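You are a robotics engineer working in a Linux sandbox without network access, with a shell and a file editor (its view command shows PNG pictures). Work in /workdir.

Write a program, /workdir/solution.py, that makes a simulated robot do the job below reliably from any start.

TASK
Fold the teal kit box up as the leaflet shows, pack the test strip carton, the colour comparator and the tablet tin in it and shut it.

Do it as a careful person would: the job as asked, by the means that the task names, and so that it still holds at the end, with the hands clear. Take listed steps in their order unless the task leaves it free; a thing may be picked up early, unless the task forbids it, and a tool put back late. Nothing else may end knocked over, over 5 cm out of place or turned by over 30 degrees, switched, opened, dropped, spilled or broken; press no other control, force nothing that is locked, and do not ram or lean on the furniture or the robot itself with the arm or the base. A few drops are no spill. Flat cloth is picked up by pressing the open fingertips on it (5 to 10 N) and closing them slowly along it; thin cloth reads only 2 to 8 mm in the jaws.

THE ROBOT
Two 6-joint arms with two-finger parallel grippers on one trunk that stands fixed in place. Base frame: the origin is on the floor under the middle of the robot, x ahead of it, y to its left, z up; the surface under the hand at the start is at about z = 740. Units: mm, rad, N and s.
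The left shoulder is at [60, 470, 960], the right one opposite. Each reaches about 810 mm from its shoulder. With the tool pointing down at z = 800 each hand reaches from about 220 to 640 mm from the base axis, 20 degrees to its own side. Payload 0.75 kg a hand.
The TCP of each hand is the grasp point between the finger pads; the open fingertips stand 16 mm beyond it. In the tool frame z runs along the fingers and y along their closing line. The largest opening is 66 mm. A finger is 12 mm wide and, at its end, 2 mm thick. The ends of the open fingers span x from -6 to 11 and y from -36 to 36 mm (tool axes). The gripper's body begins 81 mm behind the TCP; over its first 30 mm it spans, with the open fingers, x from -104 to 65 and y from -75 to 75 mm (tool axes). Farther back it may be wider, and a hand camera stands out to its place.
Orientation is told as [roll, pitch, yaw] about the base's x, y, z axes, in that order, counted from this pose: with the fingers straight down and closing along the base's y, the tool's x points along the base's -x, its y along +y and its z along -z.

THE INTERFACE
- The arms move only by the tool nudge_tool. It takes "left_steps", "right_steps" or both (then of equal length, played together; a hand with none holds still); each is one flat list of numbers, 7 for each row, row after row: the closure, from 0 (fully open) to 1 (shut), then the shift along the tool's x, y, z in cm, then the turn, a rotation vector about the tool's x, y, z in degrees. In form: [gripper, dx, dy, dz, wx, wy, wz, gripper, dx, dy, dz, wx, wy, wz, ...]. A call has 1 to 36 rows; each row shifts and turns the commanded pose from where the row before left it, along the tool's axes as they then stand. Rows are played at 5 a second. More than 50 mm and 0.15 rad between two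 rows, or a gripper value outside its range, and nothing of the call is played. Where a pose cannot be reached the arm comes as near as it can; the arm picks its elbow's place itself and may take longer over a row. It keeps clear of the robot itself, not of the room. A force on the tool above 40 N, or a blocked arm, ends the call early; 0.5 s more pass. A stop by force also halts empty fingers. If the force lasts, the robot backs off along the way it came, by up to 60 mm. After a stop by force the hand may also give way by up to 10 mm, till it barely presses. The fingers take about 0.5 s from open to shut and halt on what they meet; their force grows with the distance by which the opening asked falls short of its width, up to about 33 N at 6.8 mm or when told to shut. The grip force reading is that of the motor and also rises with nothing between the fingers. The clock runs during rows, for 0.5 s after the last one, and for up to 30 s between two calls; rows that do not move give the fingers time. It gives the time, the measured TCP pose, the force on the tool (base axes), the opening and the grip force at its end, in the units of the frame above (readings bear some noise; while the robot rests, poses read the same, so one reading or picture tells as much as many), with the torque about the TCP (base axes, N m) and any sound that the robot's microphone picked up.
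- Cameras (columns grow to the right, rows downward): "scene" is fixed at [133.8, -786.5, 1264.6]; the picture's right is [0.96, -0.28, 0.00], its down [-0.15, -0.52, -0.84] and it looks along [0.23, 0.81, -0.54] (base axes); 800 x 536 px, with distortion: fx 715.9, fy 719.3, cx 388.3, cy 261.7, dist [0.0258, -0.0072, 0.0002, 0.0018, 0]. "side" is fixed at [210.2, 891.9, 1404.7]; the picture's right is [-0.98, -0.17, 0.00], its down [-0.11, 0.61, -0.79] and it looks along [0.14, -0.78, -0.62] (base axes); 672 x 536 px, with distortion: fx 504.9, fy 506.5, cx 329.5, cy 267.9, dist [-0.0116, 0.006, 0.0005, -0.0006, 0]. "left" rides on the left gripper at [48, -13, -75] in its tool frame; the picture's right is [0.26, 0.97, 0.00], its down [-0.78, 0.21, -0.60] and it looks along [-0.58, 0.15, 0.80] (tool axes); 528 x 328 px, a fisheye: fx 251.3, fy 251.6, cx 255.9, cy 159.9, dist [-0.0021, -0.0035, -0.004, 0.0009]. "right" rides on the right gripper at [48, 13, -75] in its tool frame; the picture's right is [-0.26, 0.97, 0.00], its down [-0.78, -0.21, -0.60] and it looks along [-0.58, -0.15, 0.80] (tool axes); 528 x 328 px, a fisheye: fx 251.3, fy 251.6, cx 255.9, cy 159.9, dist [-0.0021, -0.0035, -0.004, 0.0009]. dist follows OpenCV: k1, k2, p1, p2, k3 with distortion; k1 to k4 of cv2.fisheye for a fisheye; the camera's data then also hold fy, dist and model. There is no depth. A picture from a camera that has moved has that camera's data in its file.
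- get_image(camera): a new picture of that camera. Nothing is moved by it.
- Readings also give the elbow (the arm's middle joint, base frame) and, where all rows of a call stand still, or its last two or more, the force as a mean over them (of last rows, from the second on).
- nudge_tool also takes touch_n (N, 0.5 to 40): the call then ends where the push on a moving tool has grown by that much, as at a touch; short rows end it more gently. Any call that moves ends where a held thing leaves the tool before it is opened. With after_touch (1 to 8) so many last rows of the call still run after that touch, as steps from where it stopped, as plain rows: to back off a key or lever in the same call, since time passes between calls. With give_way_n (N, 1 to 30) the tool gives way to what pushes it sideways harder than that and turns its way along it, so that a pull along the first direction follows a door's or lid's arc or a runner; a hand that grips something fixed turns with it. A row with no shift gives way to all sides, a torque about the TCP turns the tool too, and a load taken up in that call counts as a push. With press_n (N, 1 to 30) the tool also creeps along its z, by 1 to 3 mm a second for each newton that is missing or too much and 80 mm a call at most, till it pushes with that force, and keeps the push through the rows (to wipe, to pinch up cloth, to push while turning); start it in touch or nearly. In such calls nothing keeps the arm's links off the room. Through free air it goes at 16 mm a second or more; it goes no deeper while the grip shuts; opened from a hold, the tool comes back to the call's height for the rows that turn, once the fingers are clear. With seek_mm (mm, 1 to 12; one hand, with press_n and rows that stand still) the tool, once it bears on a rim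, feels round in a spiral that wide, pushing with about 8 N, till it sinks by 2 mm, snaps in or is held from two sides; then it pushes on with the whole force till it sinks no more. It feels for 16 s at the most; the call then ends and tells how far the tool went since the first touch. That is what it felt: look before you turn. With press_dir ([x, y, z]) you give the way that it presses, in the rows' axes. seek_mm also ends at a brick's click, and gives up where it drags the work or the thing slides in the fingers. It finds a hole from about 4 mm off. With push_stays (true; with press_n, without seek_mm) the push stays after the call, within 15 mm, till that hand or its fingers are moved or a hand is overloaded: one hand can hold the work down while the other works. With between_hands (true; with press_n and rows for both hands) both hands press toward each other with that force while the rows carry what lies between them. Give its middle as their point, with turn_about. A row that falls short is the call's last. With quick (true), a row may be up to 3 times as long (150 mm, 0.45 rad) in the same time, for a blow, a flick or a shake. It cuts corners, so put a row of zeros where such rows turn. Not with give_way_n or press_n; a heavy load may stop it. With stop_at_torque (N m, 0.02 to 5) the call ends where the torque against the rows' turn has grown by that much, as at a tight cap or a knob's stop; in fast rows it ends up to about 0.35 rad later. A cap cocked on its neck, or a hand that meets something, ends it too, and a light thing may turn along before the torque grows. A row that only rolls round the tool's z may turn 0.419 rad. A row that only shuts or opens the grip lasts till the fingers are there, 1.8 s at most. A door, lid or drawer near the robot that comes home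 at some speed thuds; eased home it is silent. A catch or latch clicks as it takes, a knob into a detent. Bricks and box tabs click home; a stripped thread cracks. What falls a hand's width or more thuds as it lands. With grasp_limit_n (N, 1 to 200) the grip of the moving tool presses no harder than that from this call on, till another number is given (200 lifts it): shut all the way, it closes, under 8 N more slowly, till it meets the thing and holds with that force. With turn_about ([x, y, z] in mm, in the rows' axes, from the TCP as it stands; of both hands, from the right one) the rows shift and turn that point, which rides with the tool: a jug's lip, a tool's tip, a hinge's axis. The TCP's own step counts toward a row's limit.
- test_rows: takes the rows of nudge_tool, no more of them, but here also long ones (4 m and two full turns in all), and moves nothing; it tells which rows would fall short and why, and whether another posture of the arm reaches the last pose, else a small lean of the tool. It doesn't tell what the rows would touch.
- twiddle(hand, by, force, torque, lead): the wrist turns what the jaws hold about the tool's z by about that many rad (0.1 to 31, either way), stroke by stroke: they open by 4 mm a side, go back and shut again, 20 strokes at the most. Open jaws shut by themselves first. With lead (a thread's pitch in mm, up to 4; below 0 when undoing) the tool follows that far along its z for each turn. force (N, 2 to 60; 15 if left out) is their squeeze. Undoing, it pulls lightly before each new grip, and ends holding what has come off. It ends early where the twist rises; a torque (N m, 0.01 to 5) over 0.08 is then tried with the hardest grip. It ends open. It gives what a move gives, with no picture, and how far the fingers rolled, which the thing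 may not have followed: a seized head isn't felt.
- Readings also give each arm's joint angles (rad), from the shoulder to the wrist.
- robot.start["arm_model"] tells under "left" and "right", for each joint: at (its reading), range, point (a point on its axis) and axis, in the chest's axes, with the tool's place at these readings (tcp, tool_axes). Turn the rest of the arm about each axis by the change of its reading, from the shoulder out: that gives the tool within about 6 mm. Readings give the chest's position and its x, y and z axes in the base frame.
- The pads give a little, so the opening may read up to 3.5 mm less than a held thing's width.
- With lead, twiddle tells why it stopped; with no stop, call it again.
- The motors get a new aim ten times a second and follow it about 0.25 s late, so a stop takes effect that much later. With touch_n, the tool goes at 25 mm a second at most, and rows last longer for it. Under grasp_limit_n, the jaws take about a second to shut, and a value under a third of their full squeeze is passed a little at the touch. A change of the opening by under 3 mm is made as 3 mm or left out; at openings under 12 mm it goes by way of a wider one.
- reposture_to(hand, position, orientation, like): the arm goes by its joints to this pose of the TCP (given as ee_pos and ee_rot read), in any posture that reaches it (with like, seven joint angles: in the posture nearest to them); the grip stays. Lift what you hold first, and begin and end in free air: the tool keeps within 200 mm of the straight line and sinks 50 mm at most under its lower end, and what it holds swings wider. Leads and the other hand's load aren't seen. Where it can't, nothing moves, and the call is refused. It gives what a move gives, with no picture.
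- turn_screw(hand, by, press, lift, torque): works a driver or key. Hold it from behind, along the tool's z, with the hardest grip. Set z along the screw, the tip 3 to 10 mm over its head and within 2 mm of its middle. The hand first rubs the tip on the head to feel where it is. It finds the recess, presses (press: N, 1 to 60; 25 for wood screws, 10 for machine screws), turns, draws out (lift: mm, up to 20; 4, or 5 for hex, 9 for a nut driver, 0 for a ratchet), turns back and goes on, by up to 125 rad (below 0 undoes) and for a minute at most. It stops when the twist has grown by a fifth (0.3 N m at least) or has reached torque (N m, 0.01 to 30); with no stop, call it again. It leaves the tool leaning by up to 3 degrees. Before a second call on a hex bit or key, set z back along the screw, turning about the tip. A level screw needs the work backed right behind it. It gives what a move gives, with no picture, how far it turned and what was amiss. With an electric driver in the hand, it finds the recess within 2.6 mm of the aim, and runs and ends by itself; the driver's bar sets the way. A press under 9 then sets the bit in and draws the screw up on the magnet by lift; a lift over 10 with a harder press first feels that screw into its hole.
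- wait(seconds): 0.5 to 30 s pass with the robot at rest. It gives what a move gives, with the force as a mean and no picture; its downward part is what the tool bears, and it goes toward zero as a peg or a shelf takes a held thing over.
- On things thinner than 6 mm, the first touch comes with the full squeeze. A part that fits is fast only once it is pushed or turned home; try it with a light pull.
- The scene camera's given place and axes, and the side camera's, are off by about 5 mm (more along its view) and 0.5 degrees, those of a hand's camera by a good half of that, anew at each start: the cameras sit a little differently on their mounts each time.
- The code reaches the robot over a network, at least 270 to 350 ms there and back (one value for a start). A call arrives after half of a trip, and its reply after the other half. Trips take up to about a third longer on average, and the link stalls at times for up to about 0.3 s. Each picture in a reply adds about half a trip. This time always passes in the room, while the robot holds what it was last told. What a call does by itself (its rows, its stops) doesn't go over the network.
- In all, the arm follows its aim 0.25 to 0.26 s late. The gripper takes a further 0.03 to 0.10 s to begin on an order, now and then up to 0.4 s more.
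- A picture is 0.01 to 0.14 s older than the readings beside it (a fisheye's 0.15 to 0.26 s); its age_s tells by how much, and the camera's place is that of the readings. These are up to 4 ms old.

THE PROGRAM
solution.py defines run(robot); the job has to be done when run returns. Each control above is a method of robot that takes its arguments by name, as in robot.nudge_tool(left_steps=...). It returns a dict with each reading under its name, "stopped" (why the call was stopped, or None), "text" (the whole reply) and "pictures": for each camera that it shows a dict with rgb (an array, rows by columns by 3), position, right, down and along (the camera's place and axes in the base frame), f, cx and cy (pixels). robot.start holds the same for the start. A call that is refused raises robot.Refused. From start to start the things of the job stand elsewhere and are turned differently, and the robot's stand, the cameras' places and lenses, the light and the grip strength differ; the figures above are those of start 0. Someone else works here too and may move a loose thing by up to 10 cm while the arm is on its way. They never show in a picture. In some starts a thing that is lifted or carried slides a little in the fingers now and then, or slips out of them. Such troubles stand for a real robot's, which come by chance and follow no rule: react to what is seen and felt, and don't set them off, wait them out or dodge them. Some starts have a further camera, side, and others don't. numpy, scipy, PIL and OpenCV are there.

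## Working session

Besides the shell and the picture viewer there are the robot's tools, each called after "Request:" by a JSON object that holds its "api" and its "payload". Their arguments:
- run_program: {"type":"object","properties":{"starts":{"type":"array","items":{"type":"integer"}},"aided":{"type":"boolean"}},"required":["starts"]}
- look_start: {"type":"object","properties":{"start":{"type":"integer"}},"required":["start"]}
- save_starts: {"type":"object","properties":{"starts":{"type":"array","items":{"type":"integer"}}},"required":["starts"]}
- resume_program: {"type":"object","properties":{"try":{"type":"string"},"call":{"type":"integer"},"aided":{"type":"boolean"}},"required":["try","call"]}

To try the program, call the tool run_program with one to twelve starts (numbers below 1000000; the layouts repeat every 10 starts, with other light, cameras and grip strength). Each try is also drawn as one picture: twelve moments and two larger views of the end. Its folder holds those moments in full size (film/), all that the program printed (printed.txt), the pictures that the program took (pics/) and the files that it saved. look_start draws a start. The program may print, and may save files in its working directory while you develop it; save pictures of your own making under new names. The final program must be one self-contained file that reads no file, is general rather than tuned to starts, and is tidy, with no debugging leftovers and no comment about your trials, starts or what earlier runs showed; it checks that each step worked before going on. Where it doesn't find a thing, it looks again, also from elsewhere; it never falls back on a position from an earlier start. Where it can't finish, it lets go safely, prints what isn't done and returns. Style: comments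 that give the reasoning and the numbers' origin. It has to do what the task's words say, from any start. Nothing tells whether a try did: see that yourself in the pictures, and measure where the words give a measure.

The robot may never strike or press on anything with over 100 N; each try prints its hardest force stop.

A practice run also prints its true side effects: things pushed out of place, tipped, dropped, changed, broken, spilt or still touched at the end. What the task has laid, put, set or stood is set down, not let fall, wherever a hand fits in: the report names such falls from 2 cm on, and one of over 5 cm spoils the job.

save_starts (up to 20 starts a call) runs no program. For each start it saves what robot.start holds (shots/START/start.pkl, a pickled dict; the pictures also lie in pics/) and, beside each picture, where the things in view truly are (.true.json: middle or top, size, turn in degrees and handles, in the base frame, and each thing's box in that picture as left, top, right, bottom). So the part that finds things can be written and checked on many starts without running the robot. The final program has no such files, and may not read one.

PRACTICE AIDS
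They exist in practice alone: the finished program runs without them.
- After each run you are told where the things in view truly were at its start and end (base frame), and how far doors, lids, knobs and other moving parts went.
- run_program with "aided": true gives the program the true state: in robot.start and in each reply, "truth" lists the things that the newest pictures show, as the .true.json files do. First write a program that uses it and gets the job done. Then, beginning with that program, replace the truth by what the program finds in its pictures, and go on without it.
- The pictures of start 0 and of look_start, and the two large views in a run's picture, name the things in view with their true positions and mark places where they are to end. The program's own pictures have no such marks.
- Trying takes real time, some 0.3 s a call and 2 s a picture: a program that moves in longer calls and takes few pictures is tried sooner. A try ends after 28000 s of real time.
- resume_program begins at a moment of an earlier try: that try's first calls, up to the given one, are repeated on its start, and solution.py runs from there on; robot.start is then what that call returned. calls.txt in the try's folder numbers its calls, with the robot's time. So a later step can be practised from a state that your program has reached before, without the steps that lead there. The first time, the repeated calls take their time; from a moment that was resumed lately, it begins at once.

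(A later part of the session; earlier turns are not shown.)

View /workdir/runs/038_start2/film.png

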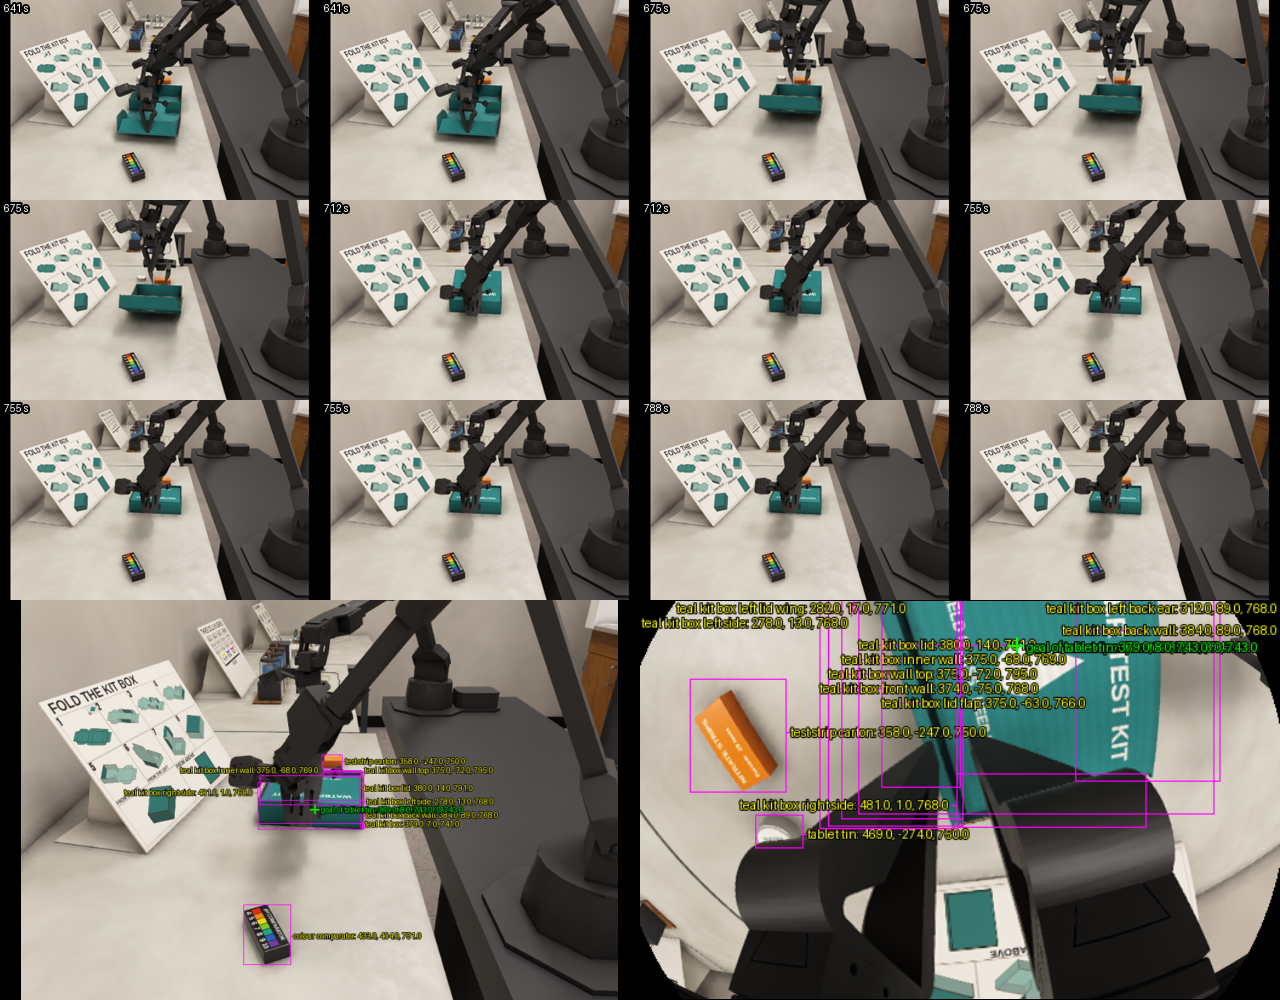

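```bash
cd /workdir; for r in 020 022; do echo "#### $r"; cut -c1-150 runs/${r}_start2/log.txt | head -70; done
```

```text
#### 020
9 over l: p=[ -1.5 198.5  62.2] e=[-1.5 -1.5 -0.8] F=[-8  5  2] w=0.0 r: p=[  0.8 -51.5  60.4] e=[ 0.8 -1.5 -2.6] F=[-5 -8  2] w=0.0  box=[392, -4, 74
10 near l: p=[ -1.  198.7  15.8] e=[-1.  -1.3 -1.2] F=[ 1 -2  3] w=0.0 r: p=[  0.8 -53.6  13.7] e=[ 0.8 -3.6 -3.3] F=[0 0 3] w=0.0  box=[392, -4, 742]
11 press l: p=[ -1.1 199.1   3.9] e=[-1.1 -0.9  0.9] F=[-4  2 11] w=0.0 r: p=[  0.5 -48.1   4.2] e=[0.5 1.9 1.2] F=[-3 -6 10] w=0.0  box=[392, -4, 741
12 drag l: p=[ -1.2 197.6   3.8] e=[-6.9 -5.2  0.8] F=[-12   4  14] w=0.0 r: p=[  0.2 -45.3   4. ] e=[-5.4  1.9  1. ] F=[ -7 -11  13] w=0.0  box=[406,
13 up l: p=[  2.7 200.6  81.1] e=[-0.9 -2.  -1.9] F=[-1 -1 -4] w=0.0 r: p=[  1.1 -45.1  80.2] e=[-2.6  2.4 -2.8] F=[-1  1 -4] w=0.0  box=[408, -2, 742
14  l: p=[-140.9  235.4  160.9] e=[1.1 0.9 0.9] F=[ 7 -3 -1] w=0.0 r: p=[ -72.8 -258.8  161.1] e=[-0.3  1.8  1.1] F=[ 4  7 -1] w=0.0  box=[408, -2, 74
15 over r: p=[54.8 31.9 93.2] e=[-0.2  1.9  0.2] F=[-6 -8  2] w=0.0  box=[408, -2, 742],-8,0 
16 near r: p=[56.5 32.4 17.7] e=[1.5 2.4 0.7] F=[-5 -8  3] w=0.0  box=[408, -2, 742],-8,0 
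17 hold r: p=[53.4 29.3  5.3] e=[-0.8  0.4  2.3] F=[ 2  1 25] w=0.0  box=[409, -1, 741],-8,0 
18 over l: p=[-124.    37.9   86.2] e=[ 4.2  1.8 -0.5] F=[-4  9  2] w=66.0  box=[408, -1, 741],-8,0 
19 near l: p=[-124.3   37.7   19.7] e=[ 3.9  1.6 -1. ] F=[ 2 -2  3] w=66.0  box=[408, -1, 741],-8,0 !body=10.19
20 push l: p=[-119.8   36.7    7.6] e=[-1.5 -0.9  0.9] F=[-19   5  17] w=66.0 r: p=[54.6 30.3  4.7] e=[-3.4 -0.2  1.7] F=[ 9  1 26] w=0.0  box=[405, -
21 arc l: p=[-102.4   36.1   49. ] e=[ 2.5 -1.3  4.5] F=[-18   6   7] w=66.0 LS=51 box=[406, -2, 741],-8,0 
22 wait 3  LS=76 box=[406, -2, 741],-8,0
23 let l: p=[-128.1   38.6   23.8] e=[ 0.6  1.2 -1.1] F=[ 6 -7 -4] w=66.0 r: p=[53.6 29.8  5. ] e=[-3.3 -0.5  2. ] F=[ 1 -1 30] w=0.0 LS=31 box=[406, 
24 look ('left',)  LS=31 box=[406, -2, 741],-8,0
25 behind l: p=[-122.9   33.7   21.1] e=[-1.4 -2.3  0.7] F=[-5  7  3] w=66.0 LS=31 box=[406, -2, 741],-8,0 
26 raise l: p=[-72.7  37.5  43.9] e=[-2.1  1.5 -3.3] F=[-12   9   2] w=66.0 LS=85 box=[406, -2, 741],-8,0 
27 over l: p=[-58.3  37.5  32.9] e=[ 1.   2.  -0.5] F=[-10   8   7] w=32.2 LS=135 LFE=-1 LBE=-1 box=[406, -2, 741],-8,0 
28 wait 8  LS=137 LFE=-5 LBE=-5 box=[406, -2, 741],-8,0
29 back l: p=[-109.3   37.3  104.2] e=[ 1.4  1.8 -1.9] F=[-1  2 -4] w=31.9 LS=81 LFE=-1 LBE=-1 box=[406, -2, 741],-8,0 
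30 look ('left',)  LS=81 LFE=-1 LBE=-1 box=[406, -2, 741],-8,0
31 unhold r: p=[52.7 29.9 97.4] e=[-4.4  0.6 -5.6] F=[ 1  0 -6] w=0.0 LS=81 LFE=-1 LBE=-1 box=[406, -1, 742],-8,0 
32 over l: p=[ -2.2 198.6  60.6] e=[-2.2 -1.4 -2.4] F=[ 0 -2  2] w=0.0 r: p=[ -1.1 -53.2  58.5] e=[-1.1 -3.2 -4.5] F=[ 7 10 -4] w=0.0 LS=81 LFE=-1 LBE
33 near l: p=[ -2.5 198.7  15.8] e=[-2.5 -1.3 -1.2] F=[ 1 -1  2] w=0.0 r: p=[ -0.4 -52.2  15.9] e=[-0.4 -2.2 -1.1] F=[2 1 3] w=0.0 LS=81 LFE=-1 LBE=-1
34 press l: p=[ -0.4 199.9   4. ] e=[0.6 0.  1. ] F=[ 1 -1 13] w=0.0 r: p=[ -1.1 -46.6   4.2] e=[-0.1  3.5  1.2] F=[-3 -5 10] w=0.0 LS=81 LFE=-1 box=[
35 drag l: p=[ -6.  202.7   4.3] e=[6.5 7.3 1.3] F=[ 8 -1  2] w=0.0 r: p=[-12.2 -56.4   4.1] e=[ 9.1 -2.   1.1] F=[6 7 3] w=0.0 LS=80 LFE=-1 LBE=-1 bo
36 up l: p=[ -8.5 197.   83.1] e=[2.1 1.2 0.1] F=[-1  1 -4] w=0.0 r: p=[-20.2 -52.6  81.8] e=[-0.9  1.5 -1.2] F=[ 0  0 -4] w=0.0 LS=80 LFE=-1 LBE=-1 b
37  l: p=[-111.   244.1  160. ] e=[1.  0.8 0. ] F=[ 7 -3 -1] w=0.0 r: p=[ -27.9 -246.   160.6] e=[-2.8  3.1  0.6] F=[ 3  6 -1] w=0.0 LS=80 LFE=-1 LBE=
38 over l: p=[-43.4 -26.8  90.4] e=[ 1.6  3.2 -2.6] F=[-7  7  2] w=0.0 LS=80 LFE=-1 LBE=-1 box=[368, -9, 742],-10,0 
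39 near l: p=[-44.5 -27.6  13.8] e=[ 0.5  2.4 -3.2] F=[-2  3  4] w=0.0 LS=80 LFE=-1 LBE=-1 box=[368, -9, 742],-10,0 
40 hold l: p=[-43.8 -30.1   4.5] e=[ 2.3 -0.9  1.5] F=[-4  4 24] w=0.0 LS=80 LFE=-1 LBE=-1 box=[369, -10, 741],-10,0 
41 over r: p=[125.6 -32.1  85.1] e=[-3.5  4.5 -1.3] F=[-11 -12   2] w=66.0 LS=80 LFE=-1 LBE=-1 box=[369, -10, 741],-10,0 
42 near r: p=[125.9 -33.2  18.3] e=[-3.3  3.4 -2.1] F=[1 2 3] w=66.0 LS=80 LFE=-1 LBE=-1 box=[369, -10, 741],-10,0 
43 push l: p=[-42.9 -30.9   4.6] e=[ 3.3 -1.7  1.6] F=[-10   3  27] w=0.0 r: p=[120.4 -37.9  10.5] e=[-1.7 -1.3  4.1] F=[13 -3  8] w=66.0 LS=80 LFE=-1
44 arc r: p=[107.3 -38.7  45.3] e=[-1.6 -6.1  0.9] F=[23  6  5] w=66.0 LS=80 RS=41 LFE=-1 LBE=-1 box=[368, -12, 741],-11,0 
45 wait 3  LS=80 RS=42 LFE=-1 LBE=-1 box=[368, -12, 741],-11,0
46 let l: p=[-43.6 -30.7   4.7] e=[ 1.4 -2.9  1.7] F=[ 2 -2 24] w=0.0 r: p=[131.7 -30.4  25.7] e=[-1.   1.8  1.1] F=[-11 -11   2] w=66.0 LS=80 RS=18 L
47 look ('right',)  LS=80 RS=18 LFE=-1 LBE=-1 box=[368, -12, 741],-11,0
48 behind r: p=[126.2 -35.9  10.7] e=[0.1 1.2 1.6] F=[11 10 -2] w=66.0 LS=80 RS=18 LFE=-1 LBE=-1 box=[368, -12, 741],-11,0 
49 raise r: p=[ 73.2 -40.   42.2] e=[ 2.5 -2.8 -4.7] F=[13 12 -6] w=66.0 LS=80 RS=81 LFE=-1 LBE=-1 box=[368, -12, 741],-11,0 
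50 over r: p=[ 61.  -37.7  33.2] e=[ 0.8 -2.8 -0. ] F=[9 8 2] w=31.9 LS=80 RS=134 LFE=-1 LBE=-1 box=[367, -13, 741],-11,0 
51 wait 8  LS=80 RS=134 LFE=-1 LBE=-1 box=[367, -13, 741],-11,0
52 back r: p=[110.5 -36.3 101.2] e=[-1.  -1.4 -4.9] F=[ 1  1 -4] w=31.6 LS=80 RS=79 LFE=-1 LBE=-1 box=[367, -13, 741],-11,0 
53 look ('right',)  LS=80 RS=79 LFE=-1 LBE=-1 box=[367, -13, 741],-11,0
54 look ('side',)  LS=80 RS=79 LFE=-1 LBE=-1 box=[367, -13, 741],-11,0
#### 022
55 unhold l: p=[-45.9 -27.1 101.3] e=[-0.7 -0.2 -1.7] F=[-2  2 -4] w=0.0 LS=80 RS=79 LFE=-1 LBE=-1 box=[368, -13, 741],-11,0 
56 over l: p=[ -2.7 199.5  62.6] e=[-2.7 -0.5 -0.4] F=[ 3 -2 -2] w=0.0 r: p=[  2.9 -53.7  60.7] e=[ 2.9 -3.7 -2.3] F=[ 6  9 -3] w=0.0 LS=80 RS=79 LFE=
57 near l: p=[ -0.1 198.3  17.8] e=[-0.1 -1.7  0.8] F=[ 2 -1  3] w=0.0 r: p=[  3.  -53.5  17.1] e=[ 3.  -3.5  0.1] F=[1 1 3] w=0.0 LS=80 RS=79 LFE=-1 
58 press l: p=[ -0.4 199.2   4. ] e=[-0.4 -0.8  1. ] F=[-2  1 14] w=0.0 r: p=[  0.1 -51.6   3.8] e=[ 0.1 -1.6  0.8] F=[ 0 -2 18] w=0.0 LS=80 RS=79 LFE
59 drag l: p=[-19.2 203.4   4.3] e=[5.7 4.9 1.3] F=[ 9 -3  3] w=0.0 r: p=[  0.6 -51.7   3.7] e=[-0.6 -1.6  0.7] F=[ -6 -12  17] w=0.0 LS=80 RS=79 LFE=
60 up l: p=[-21.5 198.2  82.7] e=[ 0.8  1.4 -0.3] F=[-1  1 -4] w=0.0 r: p=[ -2.4 -50.4  81.3] e=[-1.9  1.8 -1.7] F=[ 0  0 -4] w=0.0 LS=80 RS=79 LFE=-1
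61  r: p=[ -47.6 -254.6  159.4] e=[-2.9  2.3 -0.6] F=[ 4  6 -1] w=0.0 LS=80 LFE=-1 LBE=-1 box=[367, 2, 741],-5,0 
62 over l: p=[ 2.5 61.9 93.1] e=[2.5 1.9 0.1] F=[-7  6  1] w=0.0 LS=80 RS=79 LBE=-1 box=[367, 2, 741],-5,0 
63 near l: p=[ 0.  63.7 15.3] e=[ 0.   3.7 -1.7] F=[-2  3  2] w=0.0 LS=80 RS=79 LFE=-1 LBE=-1 box=[367, 2, 741],-5,0 
64 hold l: p=[ 3.2 57.6  4.1] e=[ 3.2 -2.4  1.1] F=[-4  5 16] w=0.0 LS=80 RS=79 LFE=-1 LBE=-1 box=[367, 2, 741],-5,0 
65 over r: p=[ 105.7 -113.2   86. ] e=[-3.8  5.1 -1. ] F=[-9 -8  1] w=30.1 LS=80 RS=79 LBE=-1 box=[367, 2, 741],-5,0 
66 near r: p=[ 105.3 -114.3   63.5] e=[-4.2  4.  -1.5] F=[1 1 2] w=30.1 LS=80 RS=79 LBE=-1 box=[367, 2, 741],-5,0 
67 grip r: p=[ 100.6 -118.3   27.4] e=[-1.4 -1.   0.4] F=[6 7 0] w=1.9 LS=80 RS=88 RFE=-2 LBE=-1 box=[367, 1, 741],-5,0 
68 twist r: p=[  69.9 -103.2   28.2] e=[-2.4 -0.1  1.2] F=[-10 -12   0] w=1.9 LS=80 RS=90 LFE=-1 RFE=49 LBE=-1 box=[368, 1, 742],-5,0 
69 twist r: p=[ 58.9 -70.7  26.8] e=[-2.4  1.  -0.2] F=[-9 -9  3] w=1.9 LS=80 RS=90 LFE=-1 RFE=100 LBE=-1 box=[369, 1, 741],-4,0 
70 twist r: p=[ 79.3 -42.7  27.2] e=[-1.8  1.5  0.2] F=[-12 -13   2] w=1.9 LS=80 RS=90 RFE=150 LBE=-1 box=[369, 1, 741],-4,0 
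71 wait 8  LS=80 RS=89 RFE=151 LBE=-1 box=[370, 1, 741],-4,0
72 let r: p=[ 61.5 -79.8  25.9] e=[ 1.9 -1.2 -1.1] F=[ 6  9 -3] w=19.8 LS=80 RS=80 LFE=-1 RFE=90 LBE=-1 box=[370, 1, 741],-4,0 
73 out r: p=[ 61.8 -79.   94.3] e=[ 2.3 -0.4 -2.7] F=[ 1  1 -4] w=19.8 LS=80 RS=80 RFE=90 LBE=-1 box=[370, 1, 741],-4,0 
74 look ('right',)  LS=80 RS=80 RFE=90 LBE=-1 box=[370, 1, 741],-4,0
75 over r: p=[-103.8 -120.3   85.1] e=[ 5.6 -2.  -1.9] F=[ 5  8 -3] w=29.8 LS=80 RS=80 LFE=-1 RFE=90 LBE=-1 box=[370, 1, 741],-4,0 
76 near r: p=[-103.9 -120.8   64.3] e=[ 5.5 -2.5 -0.7] F=[2 1 2] w=29.8 LS=80 RS=80 LFE=-1 RFE=90 LBE=-1 box=[370, 1, 741],-4,0 
77 grip r: p=[-103.7 -118.    28. ] e=[-1.7  0.3  1. ] F=[ -4 -11   6] w=1.9 LS=91 RS=80 LFE=1 RFE=90 LBE=-1 box=[370, 1, 741],-4,0 
78 twist r: p=[ -72.7 -103.4   27.9] e=[0.7 0.6 0.9] F=[-4 -8  4] w=1.9 LS=91 RS=80 LFE=50 RFE=90 LBE=-1 box=[370, 1, 741],-4,0 
79 twist r: p=[-64.  -70.6  27.7] e=[0.7 0.7 0.7] F=[ -4 -10   4] w=1.9 LS=91 RS=80 LFE=100 RFE=90 LBE=-1 box=[370, 1, 741],-4,0 
80 twist r: p=[-83.3 -42.3  27.7] e=[0.7 1.4 0.7] F=[ -3 -12   3] w=1.9 LS=91 RS=80 LFE=150 RFE=90 LBE=-1 box=[370, 1, 741],-4,0 
81 wait 8  LS=91 RS=80 LFE=150 RFE=90 LBE=-1 box=[370, 1, 741],-4,0
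82 let r: p=[-65.8 -76.4  25.4] e=[-1.8  1.9 -1.6] F=[ 4  7 -4] w=19.8 LS=81 RS=80 LFE=89 RFE=90 LBE=-1 box=[370, 1, 741],-4,0 
83 out r: p=[-67.  -75.9  96. ] e=[-3.   2.4 -1. ] F=[ 0  0 -4] w=19.8 LS=81 RS=80 LFE=89 RFE=90 LBE=-1 box=[370, 1, 741],-4,0 
84 look ('right',)  LS=81 RS=80 LFE=89 RFE=90 LBE=-1 box=[370, 1, 741],-4,0
85  r: p=[ -54.6 -252.7  159.6] e=[-2.2  2.6 -0.4] F=[ 4  6 -1] w=19.8 LS=81 RS=80 LFE=89 RFE=90 LBE=-1 box=[370, 1, 741],-4,0 
86 unhold l: p=[ -1.8  59.8 102.8] e=[ 0.2 -2.  -0.2] F=[-1  2 -5] w=0.0 LS=81 RS=80 LFE=89 RFE=90 LBE=-1 box=[370, 0, 741],-4,0 
87  l: p=[-87.6 242.9 160.2] e=[-0.4 -1.6  0.2] F=[ 6 -6 -1] w=0.0 LFE=89 RFE=90 LBE=-1 box=[370, 0, 741],-4,0 
88 over r: p=[ -0.5 -45.9  93.8] e=[-0.5  2.1  0.8] F=[-4 -7  1] w=0.0 LS=81 RS=80 LFE=89 RFE=90 LBE=-1 box=[370, 0, 741],-4,0 
89 near r: p=[ -1.9 -47.2  16.2] e=[-1.9  0.8 -0.8] F=[0 1 3] w=0.0 LS=81 RS=80 LFE=89 RFE=90 LBE=-1 box=[370, 0, 741],-4,0 
90 hold r: p=[ -2.7 -48.7   4.4] e=[-1.8  1.4  1.4] F=[-4 -5 21] w=0.0 LS=81 RS=80 LFE=89 RFE=90 LBE=-1 box=[371, 2, 741],-4,0 
91 over l: p=[108.2 115.   88.4] e=[-0.2 -3.2  1.4] F=[-14   9  -1] w=30.1 LS=81 RS=80 LFE=89 RFE=90 box=[372, 2, 741],-4,0 
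92 near l: p=[108.6 115.3  66.2] e=[ 0.2 -2.9  1.2] F=[ 3 -2  2] w=30.1 LS=81 RS=80 LFE=89 RFE=90 box=[372, 2, 741],-4,0 
93 grip l: p=[102.2 116.7  28.1] e=[ 1.2 -1.5  1.1] F=[12 -9  0] w=1.9 LS=81 RS=90 LFE=89 RFE=90 box=[372, 2, 741],-4,0 
94 twist l: p=[ 73.7 103.6  28.2] e=[ 1.4 -0.3  1.2] F=[ 5 -5  0] w=1.9 LS=81 RS=90 LFE=89 RFE=90 RBE=50 box=[372, 2, 741],-4,0 
95 twist l: p=[65.7 72.9 28.4] e=[2.  1.6 1.4] F=[-13  13   5] w=1.9 LS=81 RS=90 LFE=89 RFE=90 RBE=100 box=[372, 2, 741],-4,0 
96 twist l: p=[85.3 46.7 28.4] e=[2.3 3.1 1.4] F=[-16  17   5] w=1.9 LS=81 RS=89 LFE=89 RFE=90 RBE=150 box=[372, 2, 741],-4,0 
97 wait 8  LS=81 RS=88 LFE=89 RFE=90 RBE=151 box=[373, 2, 741],-5,0
98 let l: p=[60.8 79.9 22.6] e=[ 0.2  0.6 -4.4] F=[ 12 -11  -4] w=19.8 LS=81 RS=80 LFE=89 RFE=90 RBE=90 box=[373, 2, 741],-5,0 
99 out l: p=[60.9 79.7 94.1] e=[ 0.3  0.5 -2.9] F=[ 0  0 -4] w=19.8 LS=81 RS=80 LFE=89 RFE=90 RBE=90 box=[373, 2, 741],-5,0 
100 look ('left',)  LS=81 RS=80 LFE=89 RFE=90 RBE=90 box=[373, 2, 741],-5,0
101 over l: p=[-107.3  119.    86.6] e=[ 2.1  0.7 -0.4] F=[ 6 -7 -3] w=29.8 LS=81 RS=80 LFE=89 RFE=90 LBE=-1 RBE=90 box=[373, 2, 741],-5,0 
102 near l: p=[-107.4  118.4   65.1] e=[2.1 0.1 0.1] F=[ 1 -1  2] w=29.8 LS=81 RS=80 LFE=89 RFE=90 LBE=-1 RBE=90 box=[373, 2, 741],-5,0 
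103 grip l: p=[-99.4 120.6  27.2] e=[-0.4  0.4  0.2] F=[-7  9  5] w=1.9 LS=90 RS=80 LFE=89 RFE=90 LBE=1 box=[372, 2, 741],-4,0 
104 twist l: p=[-68.2 105.8  27.2] e=[2.3 0.5 0.2] F=[-5  7  2] w=1.9 LS=90 RS=80 LFE=89 RFE=90 LBE=50 box=[372, 2, 741],-4,0 
105 twist l: p=[-59.6  72.1  27.2] e=[ 2.8 -0.5  0.2] F=[-5  7  1] w=1.9 LS=90 RS=80 LFE=89 RFE=90 LBE=100 RBE=90 box=[372, 2, 741],-4,0 
106 twist l: p=[-79.4  43.7  27.5] e=[ 2.8 -1.5  0.5] F=[-4  8  1] w=1.9 LS=90 RS=80 LFE=89 RFE=90 LBE=150 RBE=90 box=[372, 2, 741],-4,0 !gap=16.84
107 wait 8  LS=90 RS=80 LFE=89 RFE=90 LBE=150 RBE=90 box=[372, 2, 741],-4,0
108 let l: p=[-62.3  78.9  25.2] e=[-0.7 -0.6 -1.8] F=[ 7 -9 -3] w=19.8 LS=81 RS=80 LFE=89 RFE=90 LBE=89 RBE=90 box=[372, 2, 741],-4,0 !gap=17.95
109 out l: p=[-62.2  77.3  95.3] e=[-0.6 -1.2 -1.7] F=[ 0  1 -5] w=19.8 LS=81 RS=80 LFE=89 RFE=90 LBE=89 RBE=90 box=[372, 3, 741],-4,0 
110 look ('left',)  LS=81 RS=80 LFE=89 RFE=90 LBE=89 RBE=90 box=[372, 3, 741],-4,0
111  l: p=[-89.8 237.8 160.1] e=[-0.8 -3.6  0.1] F=[ 4 -5 -1] w=19.8 LS=81 RS=80 LFE=89 RFE=90 LBE=89 RBE=90 box=[372, 3, 741],-4,0 
112 unhold r: p=[ -4.3 -48.4 102.5] e=[-1.5  2.9 -0.5] F=[ 1  0 -5] w=0.0 LS=81 RS=80 LFE=89 RFE=90 LBE=89 RBE=90 box=[373, 3, 741],-4,0 
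113  r: p=[ -56.2 -256.3  159.4] e=[-1.   1.2 -0.6] F=[3 7 0] w=0.0 LFE=89 RFE=90 LBE=89 box=[373, 3, 741],-4,0 
115 look ('side', 'scene')  LFE=89 RFE=90 LBE=89 box=[373, 3, 741],-4,0
```

```bash
cd /workdir; for r in 031 032 034 035 036 038; do echo "#### $r"; cut -c1-150 runs/${r}_start2/log.txt | sed 's/ F=[^ ]*//; s/box=.*//' ; done; sed -n 1,30p dev/vis.py | cut -c1-220
```

```text
#### 031
118 hold l p=3,41,4 e=3,-1,1 w=0 LS=81 RS=80 LFE=89 RFE=90 LBE=89 RBE=90 
121 push r p=3,-159,8 e=3,1,1 w=66  
122 push r p=2,-159,8 e=3,2,1 w=66  
123 arc r p=3,-146,46 e=4,5,1 w=66 WT=22 IW=20 
124 wait 3  IW=24 
125 let r p=-1,-170,14 e=0,2,0 w=66 WT=7 IW=8 
126 look ('right',)  
127 behind r p=4,-164,9 e=4,1,0 w=66  
128 raise r p=-1,-129,70 e=-1,-7,-5 w=66 FW=21 WT=19 IW=19 
129 raise r p=6,-83,81 e=6,-2,4 w=66 FW=54 
130 pinch r p=-2,-101,51 e=-2,4,1 w=2 FW=66 WT=10 IW=6 
131 twist r p=-2,-133,11 e=-2,1,3 w=2 FW=8 WT=76 IW=10 
132 twist r p=-2,-134,13 e=-2,1,5 w=2 FW=10 WT=102 IW=15 
133 wait 8  WT=105 IW=14 
134 let r p=-2,-129,27 e=-2,0,-2 w=2 FW=25 WT=73 IW=7 
135 let r p=-7,-106,104 e=-7,6,-3 w=30 FW=27 WT=61 
136 look ('right',)  
139 under r p=5,-90,48 e=5,-3,-2 w=66 FW=42 
140 raise r p=-1,-77,66 e=-1,-3,-3 w=66 FW=70 
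141 raise r p=-1,-72,72 e=-1,-1,-1 w=66 FW=82 
142 lower r p=3,-69,56 e=3,1,2 w=66 LFE=91 RFE=94 FW=85 WT=59 
143 roll r p=5,-64,47 e=5,1,5 w=63 RS=81 LFE=97 RFE=100 FW=87 WT=64 IW=12 
144 roll r p=5,-62,42 e=5,2,8 w=52 LS=86 RS=86 LFE=103 RFE=107 FW=91 WT=72 IW=18 
  STOP stopped in row 8 (right hand): the held thing left the tool; the commanded pose is now the
146 rehold l p=1,41,5 e=2,1,2 w=0 LS=89 RS=89 LFE=89 RFE=89 FW=87 WT=93 IW=26 
147 roll r p=5,-64,30 e=4,2,3 w=44 IW=30 
148 roll r p=5,-67,26 e=4,2,4 w=32 WT=97 IW=43 
  STOP stopped in row 3 (right hand): the held thing left the tool; the commanded pose is now the
150 rehold l p=2,40,4 e=2,1,1 w=0 IW=48 
151 roll r p=4,-71,24 e=3,2,5 w=24 FW=89 IW=58 
152 roll r p=4,-72,24 e=3,4,6 w=20 WT=96 IW=65 
153 roll r p=4,-73,24 e=3,6,8 w=19 IW=66 
154 look ('right',)  
155 wait 3  WT=93 IW=69 
156 wait 5  WT=90 IW=72 
157 open r p=2,-76,22 e=1,2,2 w=31 WT=93 IW=67 
160 look ('right', 'side')  LS=81 RS=80 LFE=88 FW=51 WT=62 IW=41
#### 032
    88.8 90.5 72.0 18.3 27.5 0
157 wait 6  LS=90 RS=90 LFE=90 RFE=90 LBE=89 RBE=89 FW=89 WT=88 IW=75 
    88.8 88.2 75.4 17.7 25.9 0
158 wait 6  WT=86 IW=79 
    88.8 86.0 78.6 17.4 23.7 0
159 wait 6  WT=84 IW=82 
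    88.8 84.1 81.5 16.7 22.2 0
160 ease r p=1,-71,24 e=2,0,2 w=30 WT=82 IW=69 
    87.9 82.4 69.4 30.1 0.3 0
161 low r p=-2,-69,16 e=-1,1,0 w=30 WT=86 
    88.3 85.6 68.5 30.1 0.4 0
162 shut r p=-1,-77,16 e=0,-1,0 w=11 LS=88 RS=88 WT=70 IW=106 
    89.7 69.7 106.3 11.2 19.6 0
163 wait 3  IW=109 
    89.9 71.0 109.1 8.1 33.0 0
164 ease r p=0,-72,25 e=1,-1,3 w=30  
    89.8 69.6 108.6 29.8 0.1 0
165 low r p=0,-71,5 e=1,-1,-5 w=30  
    89.8 69.6 108.6 29.8 0.1 0
166 shut r p=-3,-78,4 e=-2,-2,-6 w=8  
    90.0 70.1 110.0 8.1 33.5 0
167 wait 3   
    90.0 70.2 109.9 8.1 32.9 0
168 ease r p=-2,-74,13 e=-1,-3,-9 w=30  
    89.8 69.7 108.6 29.8 0.1 0
169 low r p=-2,-67,12 e=-1,2,4 w=30  
    89.8 69.7 108.6 30.1 1.2 0
170 shut r p=0,-77,10 e=2,-1,2 w=8 
    90.0 69.7 110.4 8.1 33.0 0
171 wait 3   
    90.0 69.7 110.4 8.1 32.5 0
172 look ('right',)  
173 open r p=-2,-76,12 e=0,0,0 w=40 IW=89 
175 look ('right',)  LS=85 RS=85 LFE=87 RFE=87 FW=52 WT=55 IW=60
    52.2 54.6 59.8 40.0 0.1 0
#### 034
164 seat r p=-2,-78,16 e=-2,-1,0 w=8 LS=88 RS=88 LFE=90 RFE=90 LBE=89 RBE=89 FW=90 WT=71 IW=109 
    89.9 71.1 109.0 8.1 32.9 []
165 seat r p=-2,-78,16 e=-2,-1,0 w=8  
    89.9 71.8 108.4 8.4 21.0 []
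166 seat r p=-2,-78,16 e=-2,-1,0 w=9 WT=73 IW=107 
    89.8 73.3 106.9 8.7 14.1 []
167 seat r p=-2,-78,15 e=-2,-1,-1 w=9 WT=77 IW=103 
    89.7 77.3 103.0 8.7 10.4 []
168 seat r p=-2,-77,15 e=-2,-1,-1 w=9 WT=79 IW=102 
    89.7 78.9 101.5 8.7 10.7 []
  NOTE heard click, click
169 seat r p=-2,-77,15 e=-2,-1,-1 w=9  
    89.6 80.2 100.2 9.0 7.2 ['heard: click, click']
170 look ('right',)  
171 open r p=-3,-80,9 e=-3,-4,-5 w=40 IW=99 
    89.5 80.2 98.9 40.3 0.2 []
173 look ('right',)  
    89.5 80.2 98.9 40.3 0.1 []
#### 035
176 grip r p=2,-78,20 e=2,0,2 w=8 LS=89 RS=89 LFE=90 RFE=90 LBE=89 RBE=89 FW=90 WT=81 IW=100 
177 unhold l p=-1,43,100 e=0,1,-3 w=0  
179 tilt r p=2,-80,21 e=2,2,2 w=8 
181 under l p=1,285,63 e=1,2,0 w=66 LID=2 
182 level r p=2,-78,20 e=3,1,2 w=8 LID=9 FL=2 
183 raise l p=6,27,235 e=7,5,1 w=66 WT=82 IW=98 BW=86 LID=11 
184 wait 8  BW=88 LID=9 
185 let l p=2,202,195 e=3,3,3 w=66 LID=1 
188 look ('left', 'side')  BW=39
191 grip l p=-128,209,108 e=4,-1,1 w=2 
192 twist l p=-119,193,129 e=2,0,1 w=2 LID=-2 LW=46 
193 twist l p=-94,187,135 e=-1,0,0 w=2 LW=95 
194 twist l p=-73,200,122 e=-4,1,-2 w=2 LID=-7 LW=138 FL=-23 
195 wait 8   
196 let l p=-99,189,137 e=2,0,2 w=24 LID=-2 LW=82 FL=-11 
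198 look ('left',)  
201 grip l p=133,212,107 e=1,2,0 w=2 LID=-1 
202 twist l p=122,195,127 e=1,2,-1 w=2 LID=2 RW=47 
203 twist l p=93,189,135 e=0,2,0 w=2 RW=96 
204 twist l p=69,199,123 e=1,3,0 w=2 LID=-3 RW=141 FL=-22 !lim=-0.02
205 wait 8   
206 let l p=98,187,136 e=0,1,1 w=24 RW=84 FL=-11 
208 look ('left',)  
211 grip l p=0,245,137 e=0,-1,-1 w=2 LID=-0 FL=-1 
212 twist l p=0,284,39 e=5,2,3 w=2 FL=115 
213 wait 8  
214 carry l p=2,193,178 e=2,-2,2 w=2 LID=3 FL=67 
215 let l p=2,213,163 e=2,-3,2 w=40 LID=2 
218 look ('left', 'side')  BW=18
#### 036
215 carry l p=2,89,215 e=2,-1,1 w=2 LS=89 RS=89 LFE=90 RFE=90 FW=90 WT=83 IW=98 LID=6 LW=82 RW=83 FL=24 
216 wait 8   
217 let l p=1,229,148 e=1,-4,2 w=40 LID=0 FL=56 
219 look ('side',)  RBE=89 FL=54
220 open r p=3,-76,20 e=3,2,2 w=36  
224 press r p=0,-75,59 e=0,1,-1 w=50 IW=96 
226 look ('side', 'right')  
228 under l p=1,239,84 e=1,1,-1 w=0  
229 raise l p=3,86,181 e=4,3,1 w=0 LID=6 
230 look ('side',)  
231 shut l p=1,54,169 e=2,2,-2 w=0 LID=14 
232 shut l p=0,24,158 e=1,1,-1 w=0 LID=30 
233 shut l p=0,6,148 e=1,0,0 w=0 LID=40 
234 shut l p=0,-7,137 e=1,0,1 w=0 LID=47 LW=86 RW=86 
235 shut l p=-1,-18,123 e=0,0,0 w=0 BW=90 LID=56 
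238 look ('side', 'right', 'left')  
#### 038
233 shut l p=-1,38,133 e=-1,-3,2 w=66 RS=89 LFE=90 LBE=90 FW=90 WT=84 IW=95 BW=90 LID=33 LW=82 RW=83 FL=54 
234 shut l p=1,70,72 e=1,-3,4 w=66 RBE=90 LID=51 LW=87 RW=87 
235 corner l p=-1,64,56 e=-1,1,0 w=66 LID=54 
236 look ('side',)  
237 off r p=1,-134,94 e=1,2,-1 w=50  
239 look ('side',)  LS=89
240 tuck r p=-2,-48,126 e=-2,1,-1 w=50 LID=56 FL=60 
241 tuck r p=-1,-49,120 e=-1,0,0 w=42 LID=59 FL=73 
242 tuck r p=0,-49,114 e=2,-2,0 w=34 BW=88 LID=64 FL=85 
243 tuck r p=0,-48,111 e=2,-1,1 w=27 BW=85 LID=69 FL=94 
244 tuck r p=0,-53,98 e=2,-1,1 w=27 LID=74 
245 tuck r p=0,-58,81 e=1,-1,-2 w=27 BW=86 LID=80 
246 tuck r p=-1,-60,71 e=-1,0,-1 w=26 LID=84 FL=92 
247 look ('side',)  
248 level r p=-2,-59,79 e=-2,4,2 w=23  
249 shut r p=-1,-62,51 e=1,-2,-5 w=12 LID=94 FL=85 
250 wait 8   
253 wait 1   
254 wait 10   
255 wait 30   
258 look ('side', 'right', 'left')  
from kin import *
def _mirror(p): return [(-x,y) for x,y in p]
def _flip(p): return [(x,-y) for x,y in p]
def _sym(p): return p+_mirror(p)[::-1]
_SIDE=[(101.5,-78.3),(154.5,-78.3),(154.5,78.3),(101.5,78.3)]
_EAR=[(104,78.3),(153,78.3),(153,120),(143,137),(104,137)]
_WING=[(96.7,139.5),(109,146),(124.5,160),(141.5,190),(141.5,266),(96.7,283.7)]
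# name: parent, point on hinge, axis, outline
PANELS={
 'base':(None,None,None,_sym([(101.5,-81.5),(101.5,81.5)])),
 'RS':('base',(101.5,0),(0,-1),_SIDE),'LS':('base',(-101.5,0),(0,1),_mirror(_SIDE)),
 'RBE':('RS',(0,78.3),(1,0),_EAR),'LBE':('LS',(0,78.3),(1,0),_mirror(_EAR)),
 'RFE':('RS',(0,-78.3),(-1,0),_flip(_EAR)),'LFE':('LS',(0,-78.3),(-1,0),_flip(_mirror(_EAR))),
 'FW':('base',(0,-81.5),(-1,0),_sym([(101.5,-81.5),(101.5,-134.5)])),
 'WT':('FW',(0,-134.5),(-1,0),_sym([(98,-134.5),(98,-141.4)])),
 'IW':('WT',(0,-141.4),(-1,0),_sym([(98,-141.4),(96,-192.5),(72,-192.5),(70,-195.5),(40,-195.5),(38,-192.5)])),
 'BW':('base',(0,81.5),(1,0),_sym([(101.5,81.5),(101.5,134.5)])),
 'LID':('BW',(0,134.5),(1,0),_sym([(96.7,134.5),(96.7,287.7)])),
 'RW':('LID',(96.7,0),(0,-1),_WING),'LW':('LID',(-96.7,0),(0,1),_mirror(_WING)),
 'FL':('LID',(0,287.7),(1,0),_sym([(91.5,287.7),(80,332.7)]))}
HALF=1.5
def frames(ang):
    """flat coords (z=0 mid-plane) -> box frame (z=0 table)"""
    F={}
    for n,(par,pt,ax,_) in PANELS.items():
        if par is None: F[n]=(np.eye(3),np.array([0,0,HALF])); continue
        R=rot(np.array([*ax,0.])*np.radians(ang.get(n,0.))); c=np.array([*pt,0.]); Rp,tp=F[par]
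        F[n]=(Rp@R,Rp@(c-R@c)+tp)
    return F
def project(c,P):
```

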